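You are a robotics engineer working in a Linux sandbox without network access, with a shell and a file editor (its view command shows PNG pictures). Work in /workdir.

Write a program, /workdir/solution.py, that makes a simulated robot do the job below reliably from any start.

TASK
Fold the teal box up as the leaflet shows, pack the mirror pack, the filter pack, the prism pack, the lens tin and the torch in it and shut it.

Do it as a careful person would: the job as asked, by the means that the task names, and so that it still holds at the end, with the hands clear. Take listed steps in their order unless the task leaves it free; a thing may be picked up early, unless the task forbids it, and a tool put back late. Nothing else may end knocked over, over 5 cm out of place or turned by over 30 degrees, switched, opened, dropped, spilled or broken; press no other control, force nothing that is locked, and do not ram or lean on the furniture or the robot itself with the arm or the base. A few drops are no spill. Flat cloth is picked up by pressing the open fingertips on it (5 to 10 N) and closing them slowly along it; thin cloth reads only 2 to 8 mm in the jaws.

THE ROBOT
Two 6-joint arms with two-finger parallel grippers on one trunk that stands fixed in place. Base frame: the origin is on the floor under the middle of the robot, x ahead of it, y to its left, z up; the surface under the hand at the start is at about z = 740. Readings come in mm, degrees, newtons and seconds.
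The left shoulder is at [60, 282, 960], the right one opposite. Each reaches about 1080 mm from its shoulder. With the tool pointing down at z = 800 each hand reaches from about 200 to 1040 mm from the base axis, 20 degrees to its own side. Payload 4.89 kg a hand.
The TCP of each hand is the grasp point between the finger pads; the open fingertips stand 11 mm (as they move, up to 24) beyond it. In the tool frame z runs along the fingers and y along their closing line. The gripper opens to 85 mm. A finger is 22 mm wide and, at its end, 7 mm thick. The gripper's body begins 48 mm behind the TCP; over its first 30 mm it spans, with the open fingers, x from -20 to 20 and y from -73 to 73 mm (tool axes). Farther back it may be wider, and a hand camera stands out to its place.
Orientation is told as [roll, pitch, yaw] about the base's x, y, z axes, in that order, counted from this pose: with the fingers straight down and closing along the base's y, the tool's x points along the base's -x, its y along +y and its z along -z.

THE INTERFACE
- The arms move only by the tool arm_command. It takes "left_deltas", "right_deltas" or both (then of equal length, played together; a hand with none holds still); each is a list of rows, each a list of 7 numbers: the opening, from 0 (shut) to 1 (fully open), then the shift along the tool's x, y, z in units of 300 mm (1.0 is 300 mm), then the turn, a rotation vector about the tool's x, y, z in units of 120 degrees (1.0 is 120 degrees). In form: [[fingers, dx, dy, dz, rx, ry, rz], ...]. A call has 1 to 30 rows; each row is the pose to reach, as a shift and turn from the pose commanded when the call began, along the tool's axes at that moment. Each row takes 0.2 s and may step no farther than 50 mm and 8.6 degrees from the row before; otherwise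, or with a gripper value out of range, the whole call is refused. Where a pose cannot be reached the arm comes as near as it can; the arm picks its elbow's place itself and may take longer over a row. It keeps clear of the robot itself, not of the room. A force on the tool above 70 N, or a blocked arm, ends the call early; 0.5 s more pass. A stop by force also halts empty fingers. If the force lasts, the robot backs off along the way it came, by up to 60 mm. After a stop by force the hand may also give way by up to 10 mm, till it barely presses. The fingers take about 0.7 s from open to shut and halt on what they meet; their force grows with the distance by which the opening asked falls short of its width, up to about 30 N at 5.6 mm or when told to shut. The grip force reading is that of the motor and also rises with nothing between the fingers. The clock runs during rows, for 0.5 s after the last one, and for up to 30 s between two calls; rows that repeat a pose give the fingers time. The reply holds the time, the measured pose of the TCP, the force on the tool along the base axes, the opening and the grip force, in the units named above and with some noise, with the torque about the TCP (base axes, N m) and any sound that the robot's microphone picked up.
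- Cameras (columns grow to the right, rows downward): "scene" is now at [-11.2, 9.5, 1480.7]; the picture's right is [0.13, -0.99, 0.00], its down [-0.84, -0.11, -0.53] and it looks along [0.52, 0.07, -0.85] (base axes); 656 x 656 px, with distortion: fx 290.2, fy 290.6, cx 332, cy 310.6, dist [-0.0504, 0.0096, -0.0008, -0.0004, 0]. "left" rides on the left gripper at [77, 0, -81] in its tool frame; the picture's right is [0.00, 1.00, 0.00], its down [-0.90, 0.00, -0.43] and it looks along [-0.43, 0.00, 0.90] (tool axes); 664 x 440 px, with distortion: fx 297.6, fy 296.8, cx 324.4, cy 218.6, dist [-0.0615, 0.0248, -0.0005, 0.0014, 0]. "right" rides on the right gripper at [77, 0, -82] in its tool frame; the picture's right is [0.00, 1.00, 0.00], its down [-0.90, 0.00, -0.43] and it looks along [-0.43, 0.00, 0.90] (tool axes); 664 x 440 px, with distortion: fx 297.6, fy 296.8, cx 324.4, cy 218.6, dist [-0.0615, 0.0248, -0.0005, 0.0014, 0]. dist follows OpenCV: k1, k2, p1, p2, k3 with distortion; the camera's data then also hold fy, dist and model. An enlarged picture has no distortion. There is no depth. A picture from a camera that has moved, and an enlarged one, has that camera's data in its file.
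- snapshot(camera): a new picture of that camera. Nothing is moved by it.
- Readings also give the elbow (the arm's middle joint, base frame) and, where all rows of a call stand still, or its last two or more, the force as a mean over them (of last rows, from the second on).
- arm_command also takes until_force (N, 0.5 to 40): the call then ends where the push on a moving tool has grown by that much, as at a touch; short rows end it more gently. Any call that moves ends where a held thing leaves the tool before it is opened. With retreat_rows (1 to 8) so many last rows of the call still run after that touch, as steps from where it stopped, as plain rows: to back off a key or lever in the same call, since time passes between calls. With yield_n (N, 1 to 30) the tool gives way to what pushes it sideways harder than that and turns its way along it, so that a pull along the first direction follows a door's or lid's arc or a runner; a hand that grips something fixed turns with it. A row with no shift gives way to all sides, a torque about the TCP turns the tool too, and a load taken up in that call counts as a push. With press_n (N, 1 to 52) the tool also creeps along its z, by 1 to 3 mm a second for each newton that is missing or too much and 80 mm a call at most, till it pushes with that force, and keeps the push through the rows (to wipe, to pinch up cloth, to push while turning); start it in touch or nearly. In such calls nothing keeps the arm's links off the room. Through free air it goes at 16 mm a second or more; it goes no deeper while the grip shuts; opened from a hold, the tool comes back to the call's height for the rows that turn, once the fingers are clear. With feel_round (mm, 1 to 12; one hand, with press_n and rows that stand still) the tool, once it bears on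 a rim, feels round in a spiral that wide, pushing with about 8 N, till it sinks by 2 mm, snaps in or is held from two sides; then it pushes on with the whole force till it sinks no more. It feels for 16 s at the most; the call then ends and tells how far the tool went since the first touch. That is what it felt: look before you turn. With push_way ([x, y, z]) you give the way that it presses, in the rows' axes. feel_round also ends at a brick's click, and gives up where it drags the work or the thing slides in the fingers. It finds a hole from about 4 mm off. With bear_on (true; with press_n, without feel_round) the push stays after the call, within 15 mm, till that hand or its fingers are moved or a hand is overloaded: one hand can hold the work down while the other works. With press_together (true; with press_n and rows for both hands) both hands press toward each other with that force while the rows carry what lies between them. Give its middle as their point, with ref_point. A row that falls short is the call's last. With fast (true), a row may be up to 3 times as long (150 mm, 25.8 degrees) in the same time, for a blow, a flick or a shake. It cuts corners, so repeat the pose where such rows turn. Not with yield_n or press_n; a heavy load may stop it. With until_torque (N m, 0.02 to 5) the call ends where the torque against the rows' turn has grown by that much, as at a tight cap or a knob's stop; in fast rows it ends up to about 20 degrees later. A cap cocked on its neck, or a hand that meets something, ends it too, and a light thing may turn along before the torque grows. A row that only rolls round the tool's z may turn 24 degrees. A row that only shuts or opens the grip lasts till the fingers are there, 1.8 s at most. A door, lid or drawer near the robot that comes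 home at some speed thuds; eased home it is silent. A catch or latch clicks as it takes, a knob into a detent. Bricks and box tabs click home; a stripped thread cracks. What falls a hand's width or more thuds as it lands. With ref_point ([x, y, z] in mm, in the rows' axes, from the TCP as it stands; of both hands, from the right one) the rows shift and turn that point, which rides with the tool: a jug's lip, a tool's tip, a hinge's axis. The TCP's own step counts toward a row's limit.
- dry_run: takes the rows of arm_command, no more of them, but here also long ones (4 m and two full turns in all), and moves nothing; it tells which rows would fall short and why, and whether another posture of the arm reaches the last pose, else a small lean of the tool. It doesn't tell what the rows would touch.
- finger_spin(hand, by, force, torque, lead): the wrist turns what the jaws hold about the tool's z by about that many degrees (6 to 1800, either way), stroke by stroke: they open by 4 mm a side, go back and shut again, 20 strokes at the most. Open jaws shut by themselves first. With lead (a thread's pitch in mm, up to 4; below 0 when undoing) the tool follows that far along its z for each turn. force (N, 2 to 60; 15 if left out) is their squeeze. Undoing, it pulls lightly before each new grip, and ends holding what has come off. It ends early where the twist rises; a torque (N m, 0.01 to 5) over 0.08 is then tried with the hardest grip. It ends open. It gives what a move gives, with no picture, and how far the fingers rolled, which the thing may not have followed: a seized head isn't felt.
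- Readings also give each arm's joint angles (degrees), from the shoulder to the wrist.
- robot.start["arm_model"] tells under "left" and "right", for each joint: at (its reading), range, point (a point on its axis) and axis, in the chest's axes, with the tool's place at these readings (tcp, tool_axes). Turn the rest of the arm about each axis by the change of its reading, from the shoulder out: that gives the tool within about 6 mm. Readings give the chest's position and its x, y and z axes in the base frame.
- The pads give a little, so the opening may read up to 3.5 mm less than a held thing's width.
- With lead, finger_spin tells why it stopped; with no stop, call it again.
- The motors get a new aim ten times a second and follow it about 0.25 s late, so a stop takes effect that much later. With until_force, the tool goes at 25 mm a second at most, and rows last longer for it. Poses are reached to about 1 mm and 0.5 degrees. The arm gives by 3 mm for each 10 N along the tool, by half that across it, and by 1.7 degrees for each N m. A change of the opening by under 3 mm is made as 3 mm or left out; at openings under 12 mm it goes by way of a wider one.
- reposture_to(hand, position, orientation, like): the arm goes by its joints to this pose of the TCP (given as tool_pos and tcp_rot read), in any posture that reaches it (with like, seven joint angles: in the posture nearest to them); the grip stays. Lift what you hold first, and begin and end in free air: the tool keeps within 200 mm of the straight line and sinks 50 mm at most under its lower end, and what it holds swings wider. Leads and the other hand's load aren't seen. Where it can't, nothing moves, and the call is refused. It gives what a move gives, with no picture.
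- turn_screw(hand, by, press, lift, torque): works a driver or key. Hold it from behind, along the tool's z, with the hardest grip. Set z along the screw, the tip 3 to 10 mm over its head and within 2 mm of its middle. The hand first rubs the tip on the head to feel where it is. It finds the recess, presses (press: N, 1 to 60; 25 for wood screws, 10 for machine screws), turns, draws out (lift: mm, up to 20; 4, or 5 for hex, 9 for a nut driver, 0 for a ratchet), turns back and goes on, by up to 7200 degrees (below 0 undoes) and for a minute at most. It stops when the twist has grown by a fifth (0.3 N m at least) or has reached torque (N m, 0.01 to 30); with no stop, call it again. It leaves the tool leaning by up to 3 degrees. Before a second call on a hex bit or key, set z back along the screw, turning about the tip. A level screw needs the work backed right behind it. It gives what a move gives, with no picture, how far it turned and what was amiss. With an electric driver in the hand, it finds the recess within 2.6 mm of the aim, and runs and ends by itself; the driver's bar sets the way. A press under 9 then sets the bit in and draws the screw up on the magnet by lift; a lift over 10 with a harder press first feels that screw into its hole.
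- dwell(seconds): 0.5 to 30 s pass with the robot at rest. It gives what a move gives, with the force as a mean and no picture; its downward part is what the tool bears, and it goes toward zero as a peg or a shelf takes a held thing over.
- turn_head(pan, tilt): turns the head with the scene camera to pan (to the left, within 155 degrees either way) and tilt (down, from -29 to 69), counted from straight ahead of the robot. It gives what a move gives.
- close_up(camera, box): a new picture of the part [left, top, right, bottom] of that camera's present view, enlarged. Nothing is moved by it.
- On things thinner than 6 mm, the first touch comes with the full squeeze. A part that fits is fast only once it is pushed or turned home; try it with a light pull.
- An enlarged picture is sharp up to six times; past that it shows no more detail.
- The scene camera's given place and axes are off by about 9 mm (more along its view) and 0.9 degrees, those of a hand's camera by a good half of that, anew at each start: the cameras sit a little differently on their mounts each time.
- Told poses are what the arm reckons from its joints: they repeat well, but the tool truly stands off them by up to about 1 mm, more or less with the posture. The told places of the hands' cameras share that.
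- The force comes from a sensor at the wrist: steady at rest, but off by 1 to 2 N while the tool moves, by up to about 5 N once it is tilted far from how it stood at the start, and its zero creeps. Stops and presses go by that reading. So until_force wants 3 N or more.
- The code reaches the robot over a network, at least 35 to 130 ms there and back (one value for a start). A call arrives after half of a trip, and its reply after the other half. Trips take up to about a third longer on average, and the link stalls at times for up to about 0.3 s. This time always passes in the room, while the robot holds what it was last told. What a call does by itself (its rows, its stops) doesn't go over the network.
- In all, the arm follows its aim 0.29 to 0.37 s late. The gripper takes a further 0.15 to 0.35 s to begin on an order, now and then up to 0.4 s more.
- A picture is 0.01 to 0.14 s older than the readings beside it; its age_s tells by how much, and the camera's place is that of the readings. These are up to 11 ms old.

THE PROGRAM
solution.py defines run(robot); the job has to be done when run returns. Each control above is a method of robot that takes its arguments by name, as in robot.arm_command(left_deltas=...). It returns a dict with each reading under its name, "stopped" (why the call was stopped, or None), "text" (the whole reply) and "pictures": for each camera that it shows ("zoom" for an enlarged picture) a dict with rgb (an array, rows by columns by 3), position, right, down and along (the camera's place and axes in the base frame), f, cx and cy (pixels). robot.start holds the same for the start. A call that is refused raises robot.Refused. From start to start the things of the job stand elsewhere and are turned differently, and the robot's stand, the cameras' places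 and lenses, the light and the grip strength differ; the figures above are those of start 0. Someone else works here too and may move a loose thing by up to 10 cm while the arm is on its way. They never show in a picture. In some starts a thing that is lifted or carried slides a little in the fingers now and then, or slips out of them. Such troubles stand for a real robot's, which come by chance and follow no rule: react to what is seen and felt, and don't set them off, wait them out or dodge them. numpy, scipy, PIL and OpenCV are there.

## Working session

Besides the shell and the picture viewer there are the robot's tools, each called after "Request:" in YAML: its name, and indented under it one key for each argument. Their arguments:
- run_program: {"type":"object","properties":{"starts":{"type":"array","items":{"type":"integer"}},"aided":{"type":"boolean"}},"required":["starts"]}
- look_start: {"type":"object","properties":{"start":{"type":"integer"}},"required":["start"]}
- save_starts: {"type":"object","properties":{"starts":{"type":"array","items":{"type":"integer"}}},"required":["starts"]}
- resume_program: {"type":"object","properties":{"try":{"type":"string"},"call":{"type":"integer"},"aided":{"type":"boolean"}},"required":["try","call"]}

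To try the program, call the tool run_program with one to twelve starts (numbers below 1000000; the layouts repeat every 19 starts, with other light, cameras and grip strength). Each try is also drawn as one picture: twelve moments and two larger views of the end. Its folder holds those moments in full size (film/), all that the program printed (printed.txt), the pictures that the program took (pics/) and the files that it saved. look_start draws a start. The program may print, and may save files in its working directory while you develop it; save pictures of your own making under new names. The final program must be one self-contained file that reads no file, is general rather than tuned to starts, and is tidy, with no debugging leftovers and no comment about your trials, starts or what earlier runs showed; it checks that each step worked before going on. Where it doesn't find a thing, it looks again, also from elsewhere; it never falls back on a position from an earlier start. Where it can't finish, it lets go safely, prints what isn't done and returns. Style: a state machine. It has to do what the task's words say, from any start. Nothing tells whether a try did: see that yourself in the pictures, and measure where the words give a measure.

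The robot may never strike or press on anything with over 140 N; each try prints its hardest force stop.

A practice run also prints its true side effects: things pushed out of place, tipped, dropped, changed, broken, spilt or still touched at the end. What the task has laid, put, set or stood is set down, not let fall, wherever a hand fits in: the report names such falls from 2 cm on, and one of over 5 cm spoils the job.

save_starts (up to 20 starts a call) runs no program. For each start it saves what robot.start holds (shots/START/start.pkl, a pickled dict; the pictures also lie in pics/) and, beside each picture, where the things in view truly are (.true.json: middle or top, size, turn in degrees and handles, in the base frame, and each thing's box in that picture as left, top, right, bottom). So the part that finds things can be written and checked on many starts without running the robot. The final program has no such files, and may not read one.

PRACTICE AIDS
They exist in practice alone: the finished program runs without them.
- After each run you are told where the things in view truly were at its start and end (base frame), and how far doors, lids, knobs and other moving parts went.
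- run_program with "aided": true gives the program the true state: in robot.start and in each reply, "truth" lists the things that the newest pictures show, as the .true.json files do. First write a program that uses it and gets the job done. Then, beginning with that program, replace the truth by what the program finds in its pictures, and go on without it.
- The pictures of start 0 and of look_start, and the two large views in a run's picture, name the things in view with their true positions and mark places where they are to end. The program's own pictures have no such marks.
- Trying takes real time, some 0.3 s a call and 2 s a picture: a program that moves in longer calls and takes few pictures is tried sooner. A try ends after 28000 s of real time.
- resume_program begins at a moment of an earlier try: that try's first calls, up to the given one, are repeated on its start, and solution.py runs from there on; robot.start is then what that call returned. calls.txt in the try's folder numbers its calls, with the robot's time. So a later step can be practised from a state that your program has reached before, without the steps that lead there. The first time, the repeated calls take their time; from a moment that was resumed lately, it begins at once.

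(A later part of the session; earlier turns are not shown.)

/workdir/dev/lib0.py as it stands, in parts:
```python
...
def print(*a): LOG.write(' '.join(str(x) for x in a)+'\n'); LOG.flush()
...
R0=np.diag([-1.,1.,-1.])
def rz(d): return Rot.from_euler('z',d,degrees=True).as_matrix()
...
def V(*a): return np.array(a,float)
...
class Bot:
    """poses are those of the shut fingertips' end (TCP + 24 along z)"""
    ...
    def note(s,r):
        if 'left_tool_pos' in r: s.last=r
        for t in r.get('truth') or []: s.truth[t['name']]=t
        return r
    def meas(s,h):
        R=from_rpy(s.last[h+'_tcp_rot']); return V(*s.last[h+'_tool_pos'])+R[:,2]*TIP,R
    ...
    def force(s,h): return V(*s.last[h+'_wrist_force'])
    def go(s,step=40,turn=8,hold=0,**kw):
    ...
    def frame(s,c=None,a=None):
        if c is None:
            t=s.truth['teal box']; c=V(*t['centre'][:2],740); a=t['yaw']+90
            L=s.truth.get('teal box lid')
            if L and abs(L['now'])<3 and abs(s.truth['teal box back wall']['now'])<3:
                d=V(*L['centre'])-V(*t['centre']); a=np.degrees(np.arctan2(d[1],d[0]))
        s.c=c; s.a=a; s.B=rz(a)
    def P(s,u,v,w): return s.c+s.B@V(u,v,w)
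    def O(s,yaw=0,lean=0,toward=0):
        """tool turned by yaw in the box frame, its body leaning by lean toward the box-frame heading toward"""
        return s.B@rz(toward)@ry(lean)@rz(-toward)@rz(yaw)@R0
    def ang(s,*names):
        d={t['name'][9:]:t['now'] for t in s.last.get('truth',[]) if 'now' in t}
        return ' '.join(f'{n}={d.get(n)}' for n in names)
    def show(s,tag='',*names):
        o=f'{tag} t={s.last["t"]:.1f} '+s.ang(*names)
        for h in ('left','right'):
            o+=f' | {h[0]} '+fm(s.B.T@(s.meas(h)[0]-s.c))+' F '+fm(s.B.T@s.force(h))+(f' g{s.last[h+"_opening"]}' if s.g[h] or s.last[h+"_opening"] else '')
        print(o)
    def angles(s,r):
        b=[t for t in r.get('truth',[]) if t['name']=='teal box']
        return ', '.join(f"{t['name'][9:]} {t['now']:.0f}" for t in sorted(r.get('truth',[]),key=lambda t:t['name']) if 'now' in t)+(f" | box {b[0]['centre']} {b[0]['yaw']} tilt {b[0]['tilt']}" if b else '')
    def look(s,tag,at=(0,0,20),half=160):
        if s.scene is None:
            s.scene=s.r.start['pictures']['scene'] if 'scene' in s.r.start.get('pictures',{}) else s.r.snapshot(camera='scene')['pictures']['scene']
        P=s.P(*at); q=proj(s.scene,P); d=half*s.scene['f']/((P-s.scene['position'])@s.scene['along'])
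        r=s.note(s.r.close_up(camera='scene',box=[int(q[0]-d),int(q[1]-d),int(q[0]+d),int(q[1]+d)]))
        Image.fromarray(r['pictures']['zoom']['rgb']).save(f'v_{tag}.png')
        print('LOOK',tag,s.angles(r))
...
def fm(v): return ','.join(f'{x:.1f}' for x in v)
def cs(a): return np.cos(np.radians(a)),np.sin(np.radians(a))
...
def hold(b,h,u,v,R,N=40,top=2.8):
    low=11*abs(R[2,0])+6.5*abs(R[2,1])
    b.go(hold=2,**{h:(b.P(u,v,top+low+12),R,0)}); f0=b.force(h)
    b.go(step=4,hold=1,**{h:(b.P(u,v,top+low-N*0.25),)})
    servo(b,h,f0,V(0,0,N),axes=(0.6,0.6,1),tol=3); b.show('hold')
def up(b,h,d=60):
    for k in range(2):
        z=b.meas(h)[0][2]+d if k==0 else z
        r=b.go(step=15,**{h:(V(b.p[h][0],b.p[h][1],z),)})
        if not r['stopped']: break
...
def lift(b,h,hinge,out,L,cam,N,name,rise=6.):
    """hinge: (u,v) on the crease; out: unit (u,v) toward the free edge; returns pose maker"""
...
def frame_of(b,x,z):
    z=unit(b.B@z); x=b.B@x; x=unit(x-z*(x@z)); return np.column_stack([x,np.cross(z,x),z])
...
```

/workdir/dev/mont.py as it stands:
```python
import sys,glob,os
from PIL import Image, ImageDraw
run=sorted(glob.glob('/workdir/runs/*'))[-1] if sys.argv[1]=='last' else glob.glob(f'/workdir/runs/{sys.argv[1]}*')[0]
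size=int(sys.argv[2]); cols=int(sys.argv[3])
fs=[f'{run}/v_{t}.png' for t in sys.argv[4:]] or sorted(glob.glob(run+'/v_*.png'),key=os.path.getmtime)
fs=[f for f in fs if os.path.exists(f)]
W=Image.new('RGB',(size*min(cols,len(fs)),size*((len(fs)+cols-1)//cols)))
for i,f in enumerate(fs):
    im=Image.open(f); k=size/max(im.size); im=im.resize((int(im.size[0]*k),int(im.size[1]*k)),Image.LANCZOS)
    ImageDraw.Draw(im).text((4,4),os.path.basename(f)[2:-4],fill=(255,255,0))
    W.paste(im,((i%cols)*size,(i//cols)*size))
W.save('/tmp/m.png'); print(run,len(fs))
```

View /tmp/m.png

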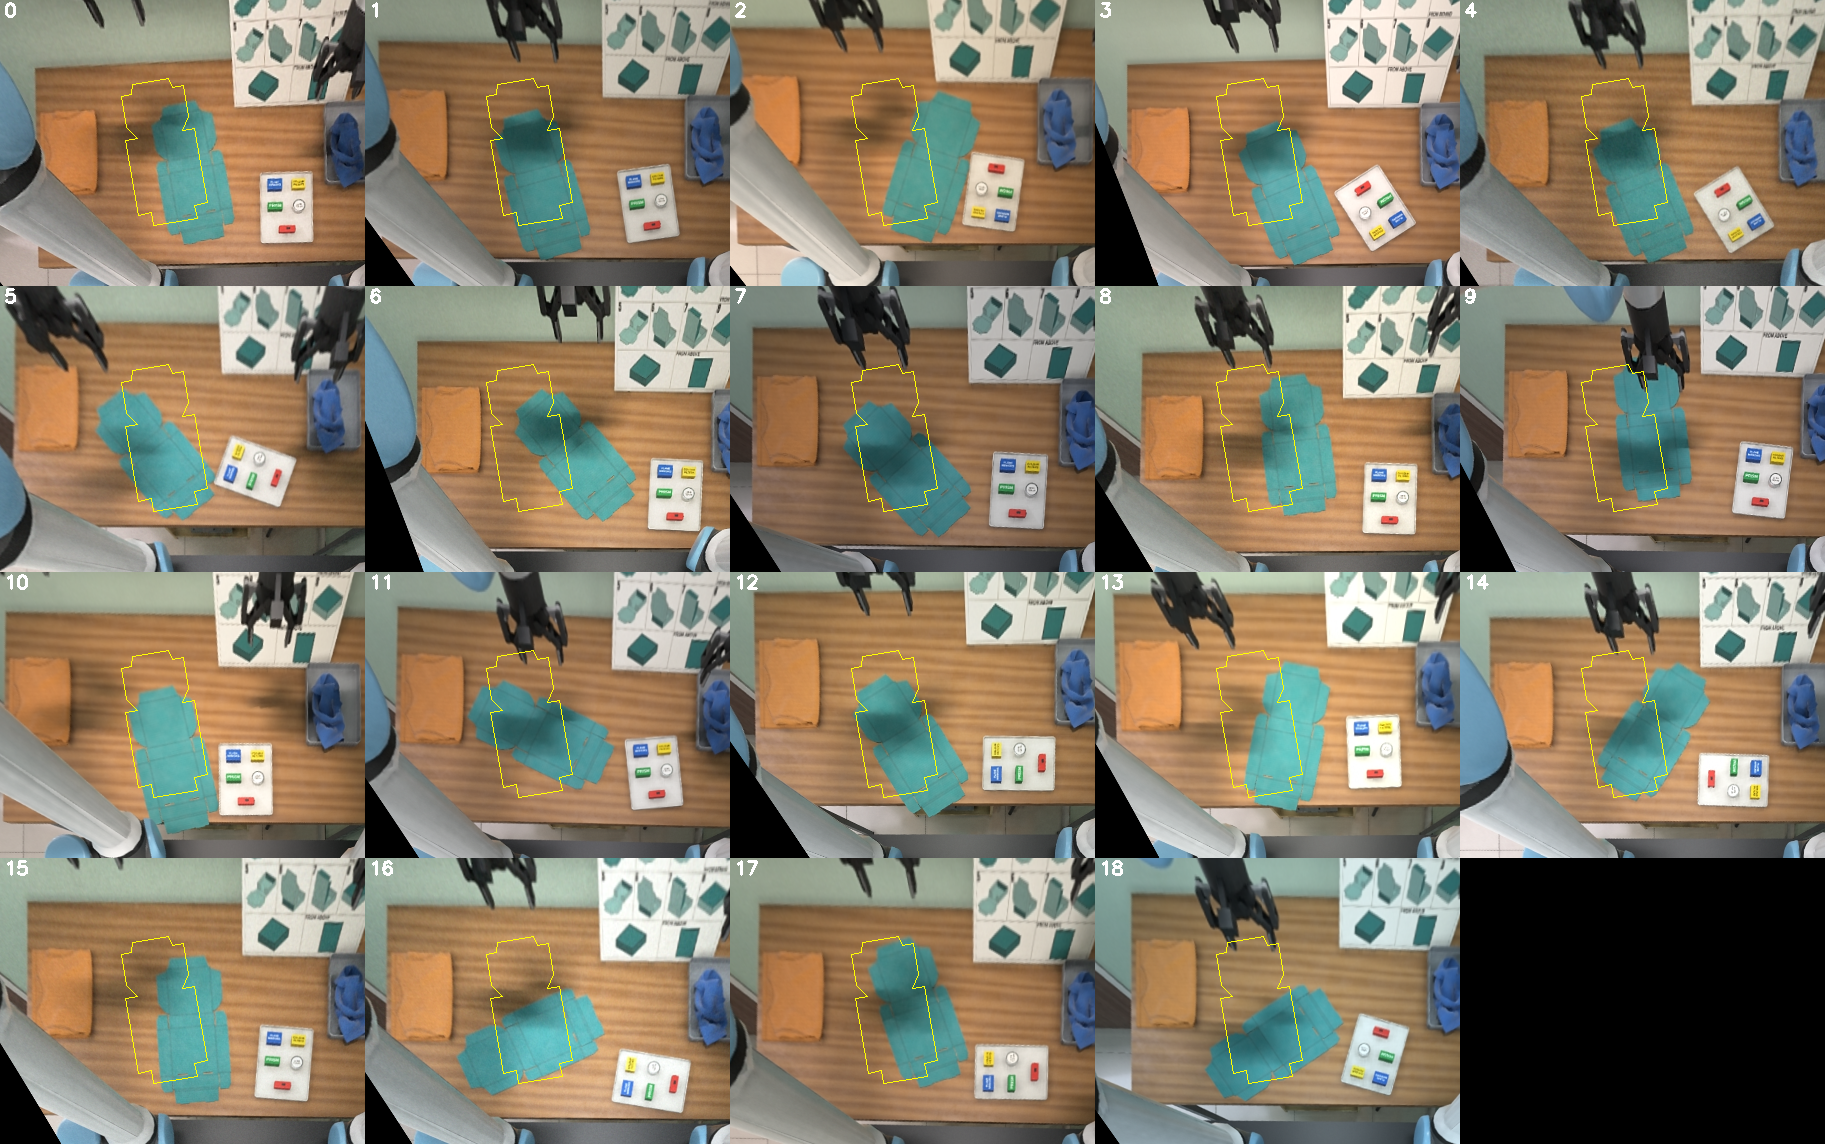

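```bash
cd /workdir
cat > dev/e7.py <<'E'
def drag(b,c1,a1,N,step,ul=250,ur=-50):
    c0,a0=b.c.copy(),b.a
    def pose(f,u,w,yaw):
        c=c0+(c1-c0)*f; a=a0+(a1-a0)*f
        return (c+rz(a)@V(u,0,w),rz(yaw+(a-(a0+a1)/2))@R0,0)
    b.go(left=pose(0,ul,40,0),right=pose(0,ur,40,30))
    b.go(left=pose(0,ul,4,0),right=pose(0,ur,4,30),step=15)
    L=max(np.linalg.norm(pose(1,u,0,0)[0]-pose(0,u,0,0)[0]) for u in (ul,ur)); n=int(np.ceil(L/step))
    r=b.go(left=pose(0,ul,2.8-N*0.35,0),right=pose(0,ur,2.8-N*0.35,30),step=4,hold=1); b.show('down')
    w=2.8-N*0.35
    b.go(left=[pose(i/n,ul,w,0) for i in range(1,n+1)],right=[pose(i/n,ur,w,30) for i in range(1,n+1)],step=50); b.show('dragged')
    b.go(left=pose(1,ul,40,0),right=pose(1,ur,40,30))
    b.look('d',half=300); b.frame()
    print('asked',fm(c1-c0),round(a1-a0,1),'got',fm(b.c-c0),round(b.a-a0,1))
def run(robot):
    b=Bot(robot); b.frame(); print(b.c,b.a)
    for N,step in ((8,10),(8,30),(16,30),(5,30),(8,20)):
        da=np.clip(12-b.a,-35,35); f=da/(12-b.a)
        drag(b,b.c+(V(530,300,740)-b.c)*f,b.a+da,N,step)
E
cat dev/lib0.py dev/e7.py > solution.py
```

```text
(no output)
```

Request:
run_program:
  starts: [18]
  aided: true

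```text
start 18: the program ran to its end; ended at 37 s after 30 calls; force stops 5, the hardest at 70 N; side effects: none; picture: runs/014_start18/film.png
truly, at the start (base frame, mm): teal box middle [517.0, 192.0, 741.0], turned 34.0 degrees; mirror pack middle [340.0, -156.0, 753.0], turned 75.0 degrees; teal box inside top [516.0, 193.0, 743.0], turned 34.0 degrees; filter pack middle [364.0, -69.0, 752.0], turned 75.0 degrees; prism pack middle [422.0, -178.0, 755.0], turned 75.0 degrees; lens tin middle [446.0, -91.0, 753.0], turned 75.0 degrees; torch middle [516.0, -157.0, 753.0], turned 75.0 degrees; blue cloth middle [661.0, -408.0, 766.0], its own corners [[783.0, -405.0, 745.0], [675.0, -445.0, 745.0], [540.0, -435.0, 764.0], [673.0, -415.0, 792.0]], 20% lying open; grey tray middle [685.0, -435.0, 752.0], turned -180.0 degrees; teal box right side middle [608.0, 254.0, 741.0], turned to 0.0 degrees (shut 90.0, open 0.0); teal box back wall middle [451.0, 287.0, 741.0], turned to -0.0 degrees (shut 90.0, open 0.0); teal box left side middle [425.0, 129.0, 741.0], turned to 0.0 degrees (shut 90.0, open 0.0); teal box front wall middle [582.0, 96.0, 741.0], turned to -0.0 degrees (shut 90.0, open 0.0); teal box right back ear middle [543.0, 349.0, 741.0], turned to 0.0 degrees (shut 90.0, open 0.0); teal box wall top middle [597.0, 74.0, 741.0], turned to -0.0 degrees (shut 90.0, open 0.0); kit box leaflet middle [939.0, -206.0, 873.0], turned -91.0 degrees
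truly, at the end (base frame, mm): teal box middle [516.0, 198.0, 742.0], turned 33.0 degrees; mirror pack middle [340.0, -156.0, 753.0], turned 75.0 degrees; teal box inside top [515.0, 200.0, 743.0], turned 33.0 degrees; filter pack middle [364.0, -69.0, 752.0], turned 75.0 degrees; prism pack middle [422.0, -178.0, 755.0], turned 75.0 degrees; lens tin middle [446.0, -91.0, 753.0], turned 75.0 degrees; torch middle [516.0, -157.0, 753.0], turned 75.0 degrees; teal box right lid wing middle [477.0, 446.0, 742.0], turned to 0.7 degrees (shut 90.0, open 0.0); teal box front wall middle [579.0, 101.0, 742.0], turned to 0.0 degrees (shut 90.0, open 0.0); teal box left side middle [423.0, 138.0, 742.0], turned to 0.1 degrees (shut 90.0, open 0.0); teal box right side middle [609.0, 258.0, 742.0], turned to 0.1 degrees (shut 90.0, open 0.0); teal box wall top middle [593.0, 78.0, 742.0], turned to -0.0 degrees (shut 90.0, open 0.0); teal box right back ear middle [547.0, 355.0, 742.0], turned to 0.2 degrees (shut 90.0, open 0.0); teal box back wall middle [453.0, 296.0, 742.0], turned to -0.0 degrees (shut 90.0, open 0.0); teal box left front ear middle [487.0, 40.0, 742.0], turned to 0.0 degrees (shut 90.0, open 0.0); teal box inner wall middle [608.0, 55.0, 742.0], turned to -0.0 degrees (shut 90.0, open 0.0)
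truly, parts that move: teal box right side turns from 90 (shut) to 0 (open) degrees: 0 at the start, 0 to 0.1 on the way, 0.1 at the end; teal box back wall turns from 90 (shut) to 0 (open) degrees: -0 at the start, -0 to -0 on the way, -0 at the end; teal box left side turns from 90 (shut) to 0 (open) degrees: 0 at the start, 0 to 0.1 on the way, 0.1 at the end; teal box front wall turns from 90 (shut) to 0 (open) degrees: -0 at the start, -0 to -0 on the way, 0 at the end; teal box right back ear turns from 90 (shut) to 0 (open) degrees: 0 at the start, 0 to 0.2 on the way, 0.2 at the end; teal box wall top turns from 90 (shut) to 0 (open) degrees: -0 at the start, -0 to -0 on the way, -0 at the end; teal box lid turns from 90 (shut) to 0 (open) degrees: 0 at the start, 0 to 0 on the way, 0 at the end; teal box lid flap turns from 90 (shut) to 0 (open) degrees: 0 at the start, 0 to 0.8 on the way, 0.8 at the end
```

```bash
cd /workdir; cat $(ls -d runs/* | tail -1)/log.txt
```

```text
[517. 192. 740.] 124.0
down t=6.0  | l 249.6,0.4,2.8 F 0.6,1.8,9.5 | r -50.2,0.3,2.2 F -0.2,1.7,5.7
  STOP stopped in row 3 (left hand): the force on the tool passed its limit at 70 N (the readings are from after the 
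dragged t=7.0  | l 250.7,-5.6,2.9 F 0.0,1.1,2.3 | r -49.9,-0.3,2.4 F 0.3,0.1,1.0
  TEXT stops so far: 1, the hardest at 70 N
LOOK d back wall -0, front wall 0, inner wall -0, left front ear 0, left side 0, right back ear 0, right lid wing 0, right side 0, wall top -0 | box [517.0, 192.0, 741.0] 34.0 tilt 0
asked 4.1,33.8,0.0 -35.0 got 0.0,0.0,0.0 0.0
  TEXT stops so far: 1, the hardest at 70 N
  TEXT stops so far: 1, the hardest at 70 N
  TEXT stops so far: 1, the hardest at 70 N
down t=13.0  | l 250.3,0.5,2.8 F 0.6,2.0,11.2 | r -50.6,-0.1,2.4 F -0.1,1.9,5.5
  STOP stopped in row 2 (left hand): the force on the tool passed its limit at 70 N (the readings are from after the 
dragged t=13.9  | l 250.6,-9.4,2.9 F -0.2,1.7,5.0 | r -49.4,-0.5,2.6 F 0.3,0.1,0.2
  TEXT stops so far: 2, the hardest at 70 N
LOOK d back wall -0, front wall 0, inner wall -0, left front ear 0, left side 0, right back ear 0, right lid wing 0, right side 0, wall top -0 | box [516.0, 194.0, 741.0] 34.0 tilt 0
asked 4.1,33.7,0.0 -35.0 got -1.0,2.0,0.0 -0.2
  TEXT stops so far: 2, the hardest at 70 N
  TEXT stops so far: 2, the hardest at 70 N
  TEXT stops so far: 2, the hardest at 70 N
down t=20.1  | l 250.0,0.1,2.5 F 0.9,2.8,19.2 | r -50.0,-0.3,2.3 F -0.1,3.2,12.2
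  STOP stopped in row 3 (left hand): the force on the tool passed its limit at 70 N (the readings are from after the 
dragged t=21.1  | l 250.7,-12.0,2.8 F -0.3,-1.1,5.0 | r -49.5,-0.6,2.5 F 1.4,0.4,2.5
  TEXT stops so far: 3, the hardest at 70 N
LOOK d back wall 0, front wall 0, inner wall -0, left front ear 0, left side 0, right back ear 0, right lid wing 1, right side 0, wall top -0 | box [516.0, 196.0, 741.0] 33.0 tilt 0
asked 4.4,33.2,0.0 -35.0 got 0.0,2.0,0.0 -0.4
  TEXT stops so far: 3, the hardest at 70 N
  TEXT stops so far: 3, the hardest at 70 N
  TEXT stops so far: 3, the hardest at 70 N
down t=27.1  | l 249.7,1.4,2.6 F 0.4,1.5,9.1 | r -50.4,-0.2,2.5 F -0.1,1.1,4.5
  STOP stopped in row 2 (left hand): the force on the tool passed its limit at 70 N (the readings are from after the 
dragged t=28.0  | l 249.7,-5.6,2.9 F -0.1,-0.0,2.9 | r -49.2,0.1,2.5 F 0.0,0.0,0.3
  TEXT stops so far: 4, the hardest at 70 N
LOOK d back wall -0, front wall 0, inner wall -0, left front ear 0, left side 0, right back ear 0, right lid wing 1, right side 0, wall top -0 | box [516.0, 197.0, 742.0] 33.0 tilt 0
asked 4.4,32.7,0.0 -35.0 got 0.0,1.0,0.0 -0.2
  TEXT stops so far: 4, the hardest at 70 N
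  TEXT stops so far: 4, the hardest at 70 N
  TEXT stops so far: 4, the hardest at 70 N
down t=34.2  | l 250.4,0.4,2.8 F 0.5,1.8,12.4 | r -50.5,-0.0,2.2 F -0.2,1.0,5.5
  STOP stopped in row 3 (left hand): the force on the tool passed its limit at 70 N (the readings are from after the 
dragged t=35.3  | l 251.5,-18.1,2.9 F -0.1,-0.0,2.5 | r -48.5,0.1,2.4 F 0.1,0.3,0.1
  TEXT stops so far: 5, the hardest at 70 N
LOOK d back wall -0, front wall 0, inner wall -0, left front ear 0, left side 0, right back ear 0, right lid wing 1, right side 0, wall top -0 | box [516.0, 198.0, 742.0] 33.0 tilt 0
asked 4.4,32.4,0.0 -35.0 got 0.0,1.0,0.0 -0.7
```

```bash
cd /workdir; for r in 005 006 007; do echo == $r; sed -n '/^def run/,$p' runs/$r*/solution.py | grep -n -i -B1 -A8 'drag' | head -40; grep -i drag runs/$r*/log.txt; done; grep -l -i drag runs/*/solution.py; grep -h -i -A3 drag runs/00*/printed.txt | head -30; cat runs/014*/calls.txt | head -8
```

```text
== 005
== 006
== 007
runs/008_start0/solution.py
runs/014_start18/solution.py
1 3.7 s arm_command
2 5.0 s arm_command
3 6.0 s arm_command
4 7.0 s arm_command
5 8.7 s arm_command
6 8.8 s close_up
7 10.6 s arm_command
8 11.9 s arm_command
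```

View /workdir/runs/014_start18/film.png

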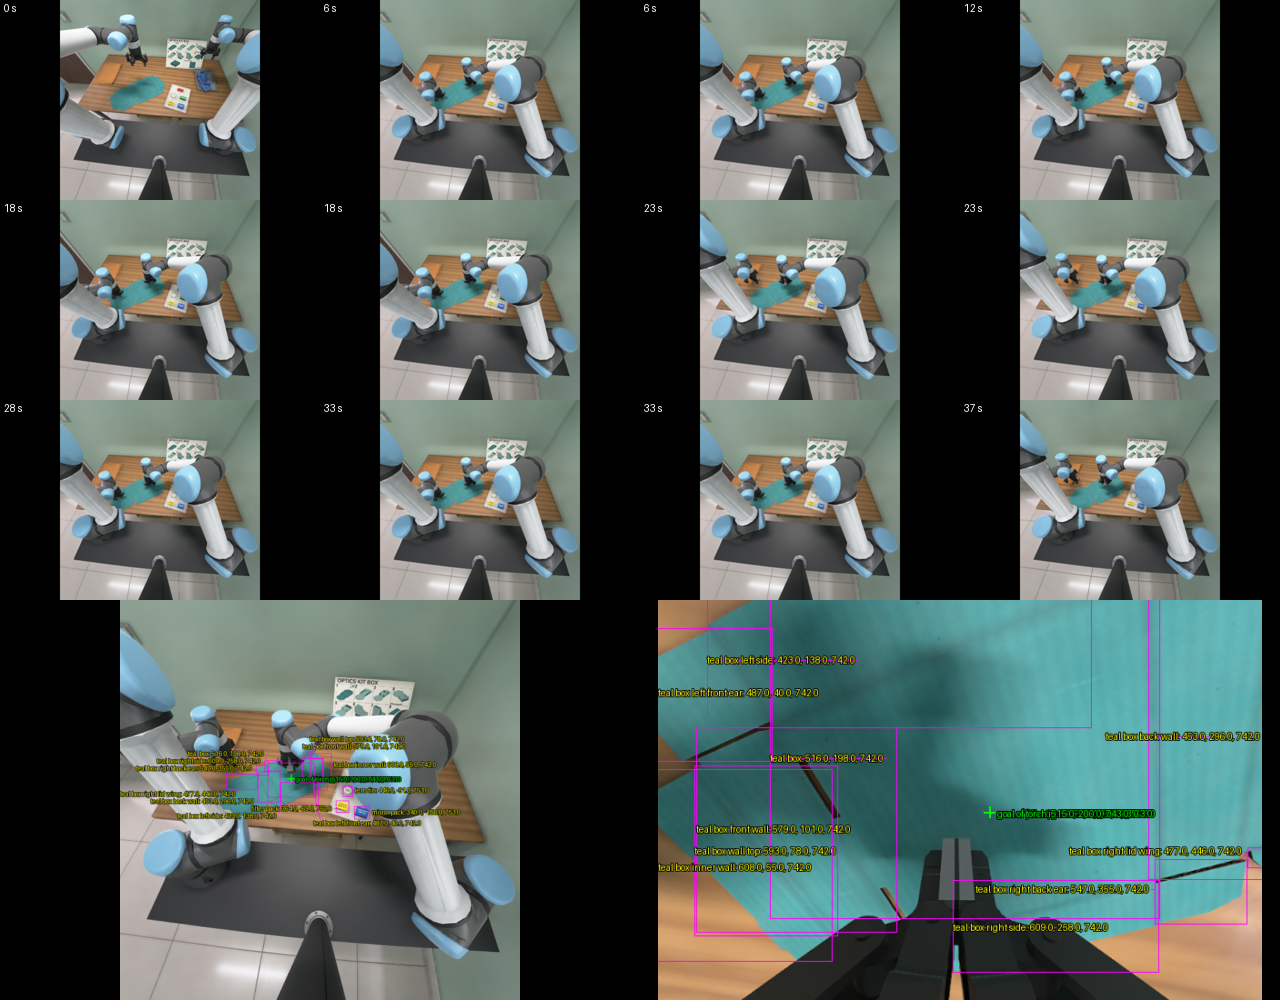

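```bash
cd /workdir; sed -n '/^def run/,$p' runs/008*/solution.py; cat runs/008*/log.txt; cat runs/014*/printed.txt | head
```

```text
def run(robot):
    b=Bot(robot); b.frame(); print(b.angles(robot.start))
    b.go(left=(b.P(0,0,60),b.O(0),1)); b.go(left=(b.P(0,0,-13+10),)); b.go(left=(b.P(0,0,-13+2.8-2.5),),step=2,hold=2); b.show('press'); print(b.angles(b.last))
    b.go(left=(V(500,270,b.p['left'][2]),R0),step=10,turn=3,hold=2); b.show('drag'); print(b.angles(b.last))
    b.go(left=(b.p['left']+V(0,0,80),)); print(b.angles(b.last))
    b.frame(); print(b.c,b.a); S='left side'
    b.go(left=(b.P(0,160,100),b.O(-90),0),right=(b.P(0,-30,100),b.O(90,25,-90),0))
    hold(b,'right',0,-30,b.O(90,25,-90))
    b.go(left=(b.P(0,150,12),))
    b.go(left=(b.P(0,150,-0.3),),step=3)
    b.go(left=(b.P(0,137,-0.3),),step=2,hold=2); b.show('push',S)
    for a in [10,20,30,45,60]:
        c,s=cs(a)
        b.go(left=(b.P(0,(86.5+11+39.5*c+1.4*s),43*s-0.3),),step=2,hold=2); b.show(f'a{a}',S)
        if now(b,S)<a-12: return
    b.go(left=(b.P(0,150,37),),hold=2); b.show('free',S)
    b.go(left=(b.P(0,150,15),))
    def at(a,r=40):
        c,s=cs(a); return (b.P(0,86.5+11+r*c+1.4*s,1.4+r*s-1.4*c),)
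    b.go(left=[(b.P(0,125,15),),(b.P(0,110,30),)],step=6,hold=2); b.show('under',S)
    for a,wait in [(90,0),(90,0),(90,20),(90,0),(110,0),(120,0),(130,0),(130,0),(130,20),(145,0)]:
        b.go(left=[at(x) for x in range(90,a+1,5)],step=6,hold=2); b.show(f'to {a}',S)
        if wait: b.note(robot.dwell(seconds=wait)); b.show('held',S)
        if a==145: b.look('over')
        b.go(left=[at(x) for x in range(a,89,-10)]+[(b.P(0,135,40),)],step=8,hold=2); b.show('   free',S)
    for k in range(3):
        b.note(robot.dwell(seconds=20)); b.show('wait',S)
    b.look('end')
back wall -0, left back ear 0, left lid wing 0, lid 0, lid flap 0, right lid wing 0 | box [476.0, 216.0, 741.0] -80.0 tilt 0
press t=5.5  | l -0.0,-0.6,-10.3 F -1.7,0.3,6.2 g85.2 | r 5.9,-445.1,230.4 F -0.0,-0.2,0.2 g85.2
back wall 0, front wall 0, left back ear 0, left front ear 0, left side 0, right back ear 0, right front ear 0, right side 0, wall top -0 | box [476.0, 216.0, 741.0] -80.0 tilt 0
drag t=7.9  | l 32.8,48.5,-10.5 F -0.8,-1.8,6.6 g85.5 | r 5.9,-445.1,230.4 F -0.0,-0.2,0.0 g85.2
back wall 0, front wall 0, inner wall -0, left back ear 0, left front ear 0, left side 0, right back ear 0, right side 0, wall top -0 | box [488.0, 238.0, 741.0] -84.0 tilt 0
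back wall -0, front wall 0, inner wall -0, left back ear 0, left front ear 0, left side 0, right back ear 0, right side 0, wall top -0 | box [488.0, 238.0, 741.0] -84.0 tilt 0
[488. 238. 740.] 4.336404785660007
hold t=17.7  | l -0.1,159.4,100.2 F 0.4,-0.4,0.4 | r -0.3,-29.5,6.7 F -2.4,0.3,22.4
push t=23.3 left side=0.0 | l 0.5,142.4,0.1 F -0.7,17.9,1.1 | r 0.6,-32.4,6.6 F -1.8,-7.2,23.5
a10 t=25.2 left side=8.3 | l 0.2,141.4,7.1 F -0.2,15.2,-1.4 | r 0.5,-32.7,6.6 F -2.0,-7.9,23.6
a20 t=27.1 left side=0.0 | l -0.1,134.6,15.0 F 0.2,0.2,0.1 | r 0.5,-32.8,6.6 F -1.7,-7.6,23.3
```

```bash
cd /workdir
cat > dev/lib1.py <<'E'
SG={'left':1,'right':-1}
def wrap(a): return (a+180)%360-180
def bearing(h,p):
    dx,dy=p[0]-60,p[1]-420*SG[h]
    return np.degrees(np.arctan2(dy,dx)+SG[h]*np.arcsin(min(1,133/np.hypot(dx,dy))))
def yaw_of(R):
    Q=R@R0.T; return np.degrees(np.arctan2(Q[1,0]-Q[0,1],Q[0,0]+Q[1,1]))
def route(b,h,p,R,g,z):
    p0,R0_=b.p[h],b.R[h]; y0=bearing(h,p0)+wrap(yaw_of(R0_)-bearing(h,p0)); y1=bearing(h,p)+wrap(yaw_of(R)-bearing(h,p))
    z0=max(z,p0[2]); z1=max(z,p[2]); a=V(p0[0],p0[1],z0); c=V(p[0],p[1],z1)
    T0=rz(-y0)@R0_; T1=rz(-y1)@R
    Tm=T0@Rot.from_rotvec(Rot.from_matrix(T0.T@T1).as_rotvec()/2).as_matrix()
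    return [(a,R0_,None),((a+c)/2,rz((y0+y1)/2)@Tm,g),(c,R,g),(p,R,g)]
def travel(b,z=100,**t):
    return b.go(**{h:route(b,h,*w,740+z) for h,w in t.items()})
def press(b,h,u,v,yaw,lean,toward,N=30):
    R=b.O(yaw,lean,toward); hold(b,h,u,v,R,N)
def flapup(b,h,hinge,out,L,name,top,wait=10,N=12,r=None):
    r=r or L-8
    pose,p=lift(b,h,hinge,out,L,1,N,name)
    def at(a): c,s=cs(a); return pose(r*c+1.4*s,1.4+r*s-1.4*c)
    b.go(step=4,**{h:[pose((L-p)*cs(a)[0],(L-p)*cs(a)[1]-5.5) for a in range(10,51,5)]+[pose(L/4,L*0.62)]})
    b.go(step=6,hold=1,**{h:[at(x) for x in list(range(90,top,8))+[top]]}); b.show('over',name); print(b.angles(b.last))
    if wait: b.note(b.r.dwell(seconds=wait))
    b.go(step=12,**{h:[at(x) for x in range(top,89,-10)]+[pose(15,L-10),pose(30,L-6),pose(30,90)]}); print('   free',b.angles(b.last))
def carry(b,h,sg,c1,a1,u=40):
    R=b.O(0); travel(b,**{h:(b.P(u,88*sg,80),R,0.5)})
    b.go(**{h:(b.P(u,87*sg,18),)},step=20); b.go(**{h:(None,None,0)},hold=1); b.show('pinch',h+' side')
    c0,a0=b.c.copy(),b.a; n=8
    way=[(c0+(c1-c0)*i/n+rz(a0+(a1-a0)*i/n)@V(u,87*sg,20),rz(a0+(a1-a0)*i/n)@R0) for i in range(n+1)]
    b.go(step=20,turn=5,**{h:way+[(way[-1][0]-V(0,0,2),)]}); b.show('carried',h+' side')
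    b.go(**{h:(None,None,0.5)},hold=1); up(b,h,80); b.frame(); print(b.c,b.a,b.angles(b.last))
def earfold(b,h,sg,end,psi,wait=10,r=42,w=15):
    name=h+(' back' if end>0 else ' front')+' ear'
    e=V(end,0,0); n=V(0,-sg,0); O=V(end*88,sg*87.5,w)
    def d(a): c,s=cs(a); return e*c+n*s
    push=d(psi+90); R=frame_of(b,-push,V(0,0,-1)+push*0.09)
    def at(a):
        m=b.B@d(a+90); half=11*abs(R[:,0]@m)+13*abs(R[:,1]@m)+1.4
        return (b.P(*(O+r*d(a)-half*d(a+90))),R,0)
    s=at(-12); travel(b,z=70,**{h:s})
    b.go(step=10,hold=1,**{h:[at(a) for a in list(range(0,psi,12))+[psi]]}); b.show('ear',name,h+' side')
    if wait: b.note(b.r.dwell(seconds=wait))
    b.go(step=15,**{h:[at(a) for a in range(psi,60,-15)]+[at(62),(at(62)[0]+V(0,0,55),)]}); print('   free',b.ang(name,h+' side'))
E
cat > dev/e8.py <<'E'
def run(robot):
    b=Bot(robot); b.frame()
    travel(b,left=(b.P(0,160,100),b.O(-90),1),right=(b.P(0,-30,100),b.O(90,20,-90),0))
    press(b,'right',0,-30,90,20,-90); flapup(b,'left',(0,86.5),(0,1),48.3,'left side',150)
    travel(b,right=(b.P(0,-200,150),b.O(90),1)); b.frame()
    carry(b,'left',1,V(530,300,740),12)
    travel(b,right=(b.P(0,-160,100),b.O(90),1),left=(b.P(0,30,100),b.O(-90,20,90),0))
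    press(b,'left',0,30,-90,20,90); flapup(b,'right',(0,-86.5),(0,-1),48.3,'right side',156)
    b.look('sides',half=200); b.frame()
    earfold(b,'right',-1,-1,135); earfold(b,'right',-1,1,140)
    travel(b,left=(b.P(0,160,100),b.O(-90),0),right=(b.P(0,-30,100),b.O(90,20,-90),0))
    press(b,'right',0,-30,90,20,-90,15)
    earfold(b,'left',1,1,140); earfold(b,'left',1,-1,135)
    travel(b,left=(b.P(0,260,140),b.O(-90),0),right=(b.P(0,-230,140),b.O(90),0))
    b.look('end',half=200)
E
cat dev/lib0.py dev/lib1.py dev/e8.py > solution.py
```

```text
(no output)
```

Request:
run_program:
  starts: [0]
  aided: true

```text
start 0: the program ran to its end; ended at 215 s after 65 calls; force stops 1, the hardest at 83 N; side effects: none; picture: runs/015_start0/film.png
truly, at the start (base frame, mm): teal box middle [476.0, 216.0, 741.0], turned -80.0 degrees; mirror pack middle [486.0, -93.0, 753.0], turned -90.0 degrees; teal box inside top [478.0, 216.0, 743.0], turned -80.0 degrees; filter pack middle [486.0, -183.0, 752.0], turned -90.0 degrees; prism pack middle [401.0, -93.0, 755.0], turned -90.0 degrees; lens tin middle [401.0, -183.0, 753.0], turned -90.0 degrees; torch middle [316.0, -137.0, 753.0], turned -90.0 degrees; blue cloth middle [611.0, -359.0, 766.0], its own corners [[733.0, -355.0, 745.0], [625.0, -395.0, 745.0], [490.0, -385.0, 764.0], [623.0, -365.0, 792.0]], 20% lying open; cream goods tray middle [401.0, -138.0, 746.0], turned -90.0 degrees; grey tray middle [635.0, -385.0, 752.0], turned 180.0 degrees; teal box lid middle [699.0, 254.0, 741.0], turned to 0.0 degrees (shut 90.0, open 0.0); teal box left lid wing middle [686.0, 353.0, 741.0], turned to 0.0 degrees (shut 90.0, open 0.0); teal box back wall middle [590.0, 235.0, 741.0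], turned to -0.0 degrees (shut 90.0, open 0.0); teal box left back ear middle [571.0, 344.0, 741.0], turned to 0.0 degrees (shut 90.0, open 0.0); teal box right lid wing middle [719.0, 155.0, 741.0], turned to 0.0 degrees (shut 90.0, open 0.0); teal box lid flap middle [804.0, 271.0, 741.0], turned to 0.0 degrees (shut 90.0, open 0.0)
truly, at the end (base frame, mm): teal box middle [448.0, 368.0, 742.0], turned -86.0 degrees; mirror pack middle [486.0, -93.0, 753.0], turned -90.0 degrees; teal box inside top [450.0, 368.0, 743.0], turned -86.0 degrees; filter pack middle [486.0, -183.0, 752.0], turned -90.0 degrees; prism pack middle [401.0, -93.0, 755.0], turned -90.0 degrees; lens tin middle [401.0, -183.0, 753.0], turned -90.0 degrees; torch middle [316.0, -137.0, 753.0], turned -90.0 degrees; teal box left side middle [443.0, 456.0, 766.0], turned to 85.6 degrees (shut 90.0, open 0.0); teal box left back ear middle [557.0, 469.0, 765.0], turned to -10.8 degrees (shut 90.0, open 0.0); teal box left front ear middle [326.0, 455.0, 765.0], turned to -10.8 degrees (shut 90.0, open 0.0); teal box right back ear middle [569.0, 288.0, 765.0], turned to 2.1 degrees (shut 90.0, open 0.0); teal box back wall middle [564.0, 375.0, 742.0], turned to -0.0 degrees (shut 90.0, open 0.0); teal box left lid wing middle [671.0, 483.0, 742.0], turned to 0.0 degrees (shut 90.0, open 0.0); teal box right side middle [454.0, 280.0, 766.0], turned to 84.9 degrees (shut 90.0, open 0.0); orange t-shirt middle [645.0, 705.0, 746.0], its own corners (two of the hem, then the upper outer ends) [[811.0, 829.0, 742.0], [479.0, 829.0, 742.0], [576.0, 726.0, 745.0], [714.0, 721.0, 745.0]], the middle of its top edge [645.0, 805.0, 746.0], 49% lying open; teal box right lid wing middle [684.0,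 282.0, 742.0], turned to 0.2 degrees (shut 90.0, open 0.0)
truly, parts that move: teal box lid turns from 90 (shut) to 0 (open) degrees: 0 at the start, 0 to 0.1 on the way, -0 at the end; teal box left lid wing turns from 90 (shut) to 0 (open) degrees: 0 at the start, 0 to 0 on the way, 0 at the end; teal box back wall turns from 90 (shut) to 0 (open) degrees: -0 at the start, -0.1 to 0.1 on the way, -0 at the end; teal box left back ear turns from 90 (shut) to 0 (open) degrees: 0 at the start, -24.7 to 0 on the way, -10.8 at the end; teal box right lid wing turns from 90 (shut) to 0 (open) degrees: 0 at the start, 0 to 0.2 on the way, 0.2 at the end; teal box lid flap turns from 90 (shut) to 0 (open) degrees: 0 at the start, 0 to 0 on the way, 0 at the end; teal box left side turns from 90 (shut) to 0 (open) degrees: 0 at the start, 0 to 145 on the way, 85.6 at the end; teal box right side turns from 90 (shut) to 0 (open) degrees: 0 at the start, 0 to 147.6 on the way, 84.9 at the end
```

```bash
cd /workdir; cut -c1-260 $(ls -d runs/* | tail -1)/log.txt; python3 dev/mont.py last 600 2
```

```text
hold t=10.0  | l -0.6,159.5,100.7 F 0.2,0.1,0.2 g85.2 | r 0.1,-30.0,5.9 F -1.4,-0.4,28.8
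push t=15.0 left side=-0.0 | l 0.0,149.2,-12.5 F 0.7,13.0,2.3 g85.2 | r 0.1,-30.1,5.9 F -1.9,-1.1,28.7
A up t=16.7 left side=5.7 | l -1.0,148.3,-10.2 F -0.1,11.0,-1.2 g84.8 | r 0.2,-30.7,5.9 F -1.6,-2.2,28.9
B in t=19.6 left side=6.0 | l 0.4,148.6,-10.4 F 3.8,10.1,-1.7 g85.2 | r 0.2,-30.9,5.9 F -2.0,-2.9,29.2
both t=22.1 left side=5.9 | l 0.1,144.4,-12.7 F 0.8,14.1,-0.9 g85.2 | r 0.2,-31.0,5.9 F -1.8,-3.2,29.2
over t=28.8 left side=143.1 | l -0.4,65.4,12.8 F -0.8,10.2,9.0 g85.5 | r 0.4,-31.6,5.8 F -1.5,-4.1,28.8
back wall 0, front wall 0, left back ear -17, left front ear -17, left side 143, right back ear 0, right front ear 0, right side 0, wall top -0 | box [476.0, 215.0, 741.0] -80.0 tilt 0
   free back wall 0, front wall 0, left back ear -11, left front ear -11, left side 86, right back ear 0, right front ear 0, right side 0, wall top -0 | box [476.0, 215.0, 741.0] -80.0 tilt 0
pinch t=54.7 left side=89.9 | l 40.5,87.2,17.3 F -0.1,0.3,0.1 g2.9 | r -0.8,-199.0,150.1 F -0.1,0.0,-0.6 g85.2
carried t=57.4 left side=89.9 | l 105.0,162.7,17.5 F -0.2,-0.4,-0.2 g2.9 | r -0.8,-198.9,150.1 F -0.1,0.3,-0.3 g85.2
[530. 300. 740.] 11.75793552058417 back wall -0, front wall 0, left back ear -11, left front ear -11, left lid wing -0, left side 86, lid 0, right side 0, wall top -0 | box [530.0, 300.0, 742.0] -78.0 tilt 0
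hold t=70.7  | l -0.1,29.7,6.1 F -1.5,-2.7,29.3 | r -0.8,-160.4,99.8 F -0.3,0.2,-0.6 g85.2
push t=75.6 right side=0.2 | l -0.0,29.8,6.1 F -1.2,-1.6,29.2 | r -0.1,-149.1,-12.8 F -0.4,-9.0,1.1 g85.2
A up t=77.3 right side=6.0 | l 0.0,29.9,6.1 F -1.6,-1.3,29.1 | r 0.8,-148.7,-10.6 F 0.7,-7.2,-1.3 g85.2
B in t=80.3 right side=5.9 | l 0.1,30.2,6.0 F -1.0,1.1,28.7 | r -1.0,-148.8,-10.6 F -2.6,-9.3,-0.6 g85.2
both t=82.8 right side=5.8 | l 0.1,30.3,6.0 F -1.1,1.2,29.0 | r -0.6,-144.9,-13.2 F 0.1,-7.6,-1.5 g85.2
over t=89.6 right side=145.2 | l 0.2,30.6,6.0 F -0.2,2.8,28.3 | r -0.1,-64.8,11.3 F -4.2,-11.5,10.1 g85.5
back wall 0, front wall 0, left back ear -11, left front ear -11, left side 86, right back ear -23, right front ear -23, right side 145, wall top -0 | box [530.0, 301.0, 741.0] -78.0 tilt 0
   free back wall 0, front wall 0, left back ear -11, left front ear -11, left side 86, right back ear -15, right front ear -15, right side 88, wall top -0 | box [530.0, 301.0, 741.0] -78.0 tilt 0
LOOK sides back wall 0, front wall 0, left back ear -11, left front ear -11, left side 86, right back ear -15, right front ear -15, right side 88, wall top -0 | box [530.0, 301.0, 741.0] -78.0 tilt 0
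ear t=115.6 right front ear=135.2 right side=87.8 | l -0.0,29.8,6.0 F -0.5,2.7,28.9 | r -66.9,-49.6,14.6 F -0.8,0.1,-0.8
   free right front ear=80.0 right side=86.7
  SHORT right 80.6 right hand out of reach, approached as far as the arm can: row 4 (row 4: joint 3 at its end (1 is at the shoulder); short by 6.0 mm and 0.0 degrees)
  TEXT right hand out of reach, approached as far as the arm can: row 4 (row 4: joint 3 at its end (1 is at the shoulder); short by 6.0 mm and 0.0 degrees)
ear t=134.3 right back ear=14.3 right side=89.2 | l 0.0,29.5,6.0 F 0.0,1.6,28.9 | r 132.3,-93.4,14.3 F 0.7,-1.4,-0.2
  SHORT right 66.7 right hand out of reach, approached as far as the arm can: row 2 (row 2: joint 3 at its end (1 is at the shoulder); short by 14.0 mm and 0.0 degrees)
  TEXT right hand out of reach, approached as far as the arm can: row 2 (row 2: joint 3 at its end (1 is at the shoulder); short by 14.0 mm and 0.0 degrees)
   free right back ear=13.1 right side=90.4
  SHORT right 67.0 
  SHORT right 66.9 
  STOP stopped in row 5 (right hand): the force on the tool passed its limit at 83 N (the readings are from after the
  TEXT stops so far: 1, the hardest at 83 N
  TEXT stops so far: 1, the hardest at 83 N
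  TEXT stops so far: 1, the hardest at 83 N
hold t=161.6  | l -0.3,159.7,100.2 F -0.0,0.3,-0.2 | r 1.4,-30.8,3.7 F -0.1,-3.4,16.8
  TEXT stops so far: 1, the hardest at 83 N
  TEXT stops so far: 1, the hardest at 83 N
ear t=173.9 left back ear=-10.8 left side=85.7 | l 63.3,50.6,15.0 F -0.1,0.3,0.1 | r 1.3,-30.7,3.7 F 0.4,-3.2,16.8
  TEXT stops so far: 1, the hardest at 83 N
   free left back ear=-10.8 left side=None
  TEXT stops so far: 1, the hardest at 83 N
  TEXT stops so far: 1, the hardest at 83 N
ear t=195.9 left front ear=None left side=85.7 | l -67.5,48.7,15.6 F -0.8,-0.6,0.2 | r 1.3,-30.7,3.7 F 0.2,-3.3,16.5
  TEXT stops so far: 1, the hardest at 83 N
   free left front ear=None left side=85.6
  TEXT stops so far: 1, the hardest at 83 N
LOOK end back wall -0, left back ear -11, left front ear -11, left lid wing 0, left side 86, right back ear 2, right lid wing 0, right side 85 | box [448.0, 368.0, 742.0] -86.0 tilt 0
/workdir/runs/015_start0 2
```

View /tmp/m.png

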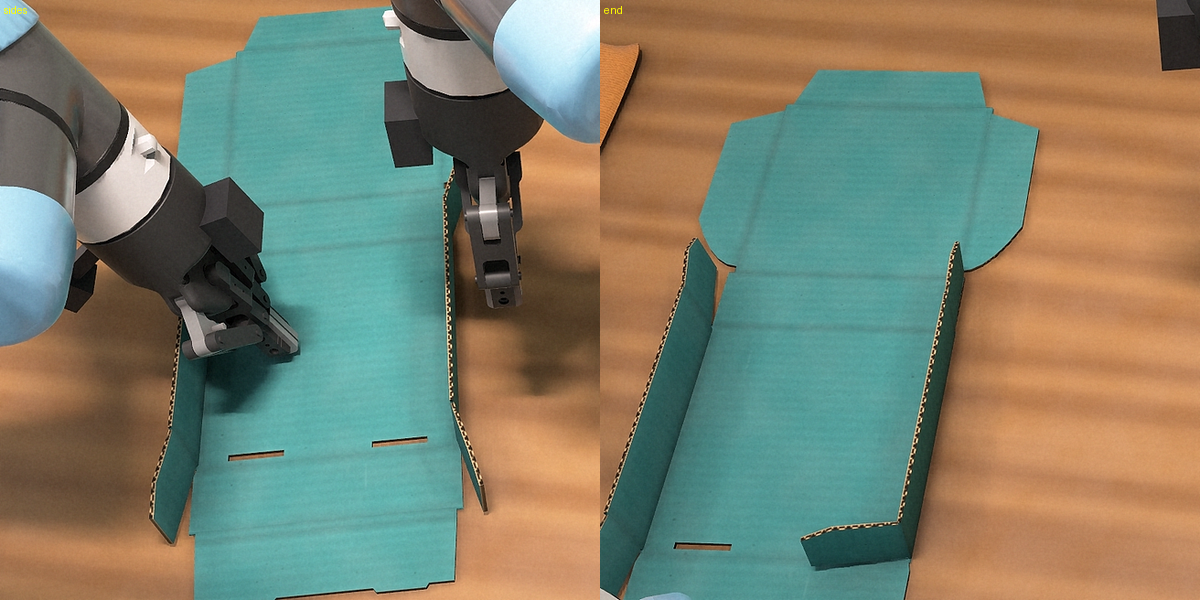

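```bash
cd /workdir
cat >> dev/lib1.py <<'E'
FR=('front wall','wall top','inner wall','left front ear','right front ear','left side','right side')
def st(b,tag,h,names=FR):
    d={t['name'][9:]:t['now'] for t in b.last.get('truth',[]) if 'now' in t}
    print(tag,' '.join(f"{''.join(w[0] for w in n.split())}={d[n]:.0f}" for n in names if n in d),'| tip',fm(b.B.T@(b.meas(h)[0]-b.c)),'F',fm(b.B.T@b.force(h)),'g',b.last[h+'_opening'],b.last[h+'_finger_force'])
def front(b,h):
    L=106.
    pose,p=lift(b,h,(-91.5,0),(-1,0),L,1,9,'front wall')
    def arc(a): c,s=cs(a); return pose((L-p)*c+1.4*s,(L-p)*s-6-a/12)
    for A in ((6,10,14,18,22),(28,34,40,50,60),(70,80,90)):
        b.go(step=6,hold=1,**{h:[arc(a) for a in A]}); st(b,f'arc{A[-1]}',h)
    return pose
E
cat > dev/e8.py <<'E'
def run(robot):
    b=Bot(robot); b.frame()
    travel(b,left=(b.P(0,160,100),b.O(-90),1),right=(b.P(0,-30,100),b.O(90,20,-90),0))
    press(b,'right',0,-30,90,20,-90); flapup(b,'left',(0,86.5),(0,1),48.3,'left side',152)
    travel(b,right=(b.P(0,-200,150),b.O(90),1)); b.frame()
    carry(b,'left',1,V(515,290,740),0)
    travel(b,right=(b.P(0,-160,100),b.O(90),1),left=(b.P(0,30,100),b.O(-90,20,90),0))
    press(b,'left',0,30,-90,20,90); flapup(b,'right',(0,-86.5),(0,-1),48.3,'right side',152)
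    b.frame()
    earfold(b,'right',-1,-1,137); earfold(b,'right',-1,1,145)
    travel(b,left=(b.P(0,160,100),b.O(-90),0),right=(b.P(0,-30,100),b.O(90,20,-90),0))
    press(b,'right',0,-30,90,20,-90,15)
    earfold(b,'left',1,1,145); earfold(b,'left',1,-1,137)
    travel(b,left=(b.P(30,30,100),b.O(-90,20,90),0),right=(b.P(-215,0,100),b.O(0),1))
    b.frame(); press(b,'left',30,30,-90,20,90); print('calls',b.n)
    b.look('ears',half=200)
    pose=front(b,'right'); b.look('up',half=200)
    for g in (20,45,70,90):
        c,s=cs(g); b.go(step=6,hold=1,right=pose(-44*s+1.4*c,49.2+44*c+1.4*s)); st(b,f'top{g}','right')
    b.note(robot.dwell(seconds=10)); b.look('over',half=200)
    up(b,'right',70); st(b,'free','right')
    b.look('end',half=200)
E
cat dev/lib0.py dev/lib1.py dev/e8.py > solution.py
```

```text
(no output)
```

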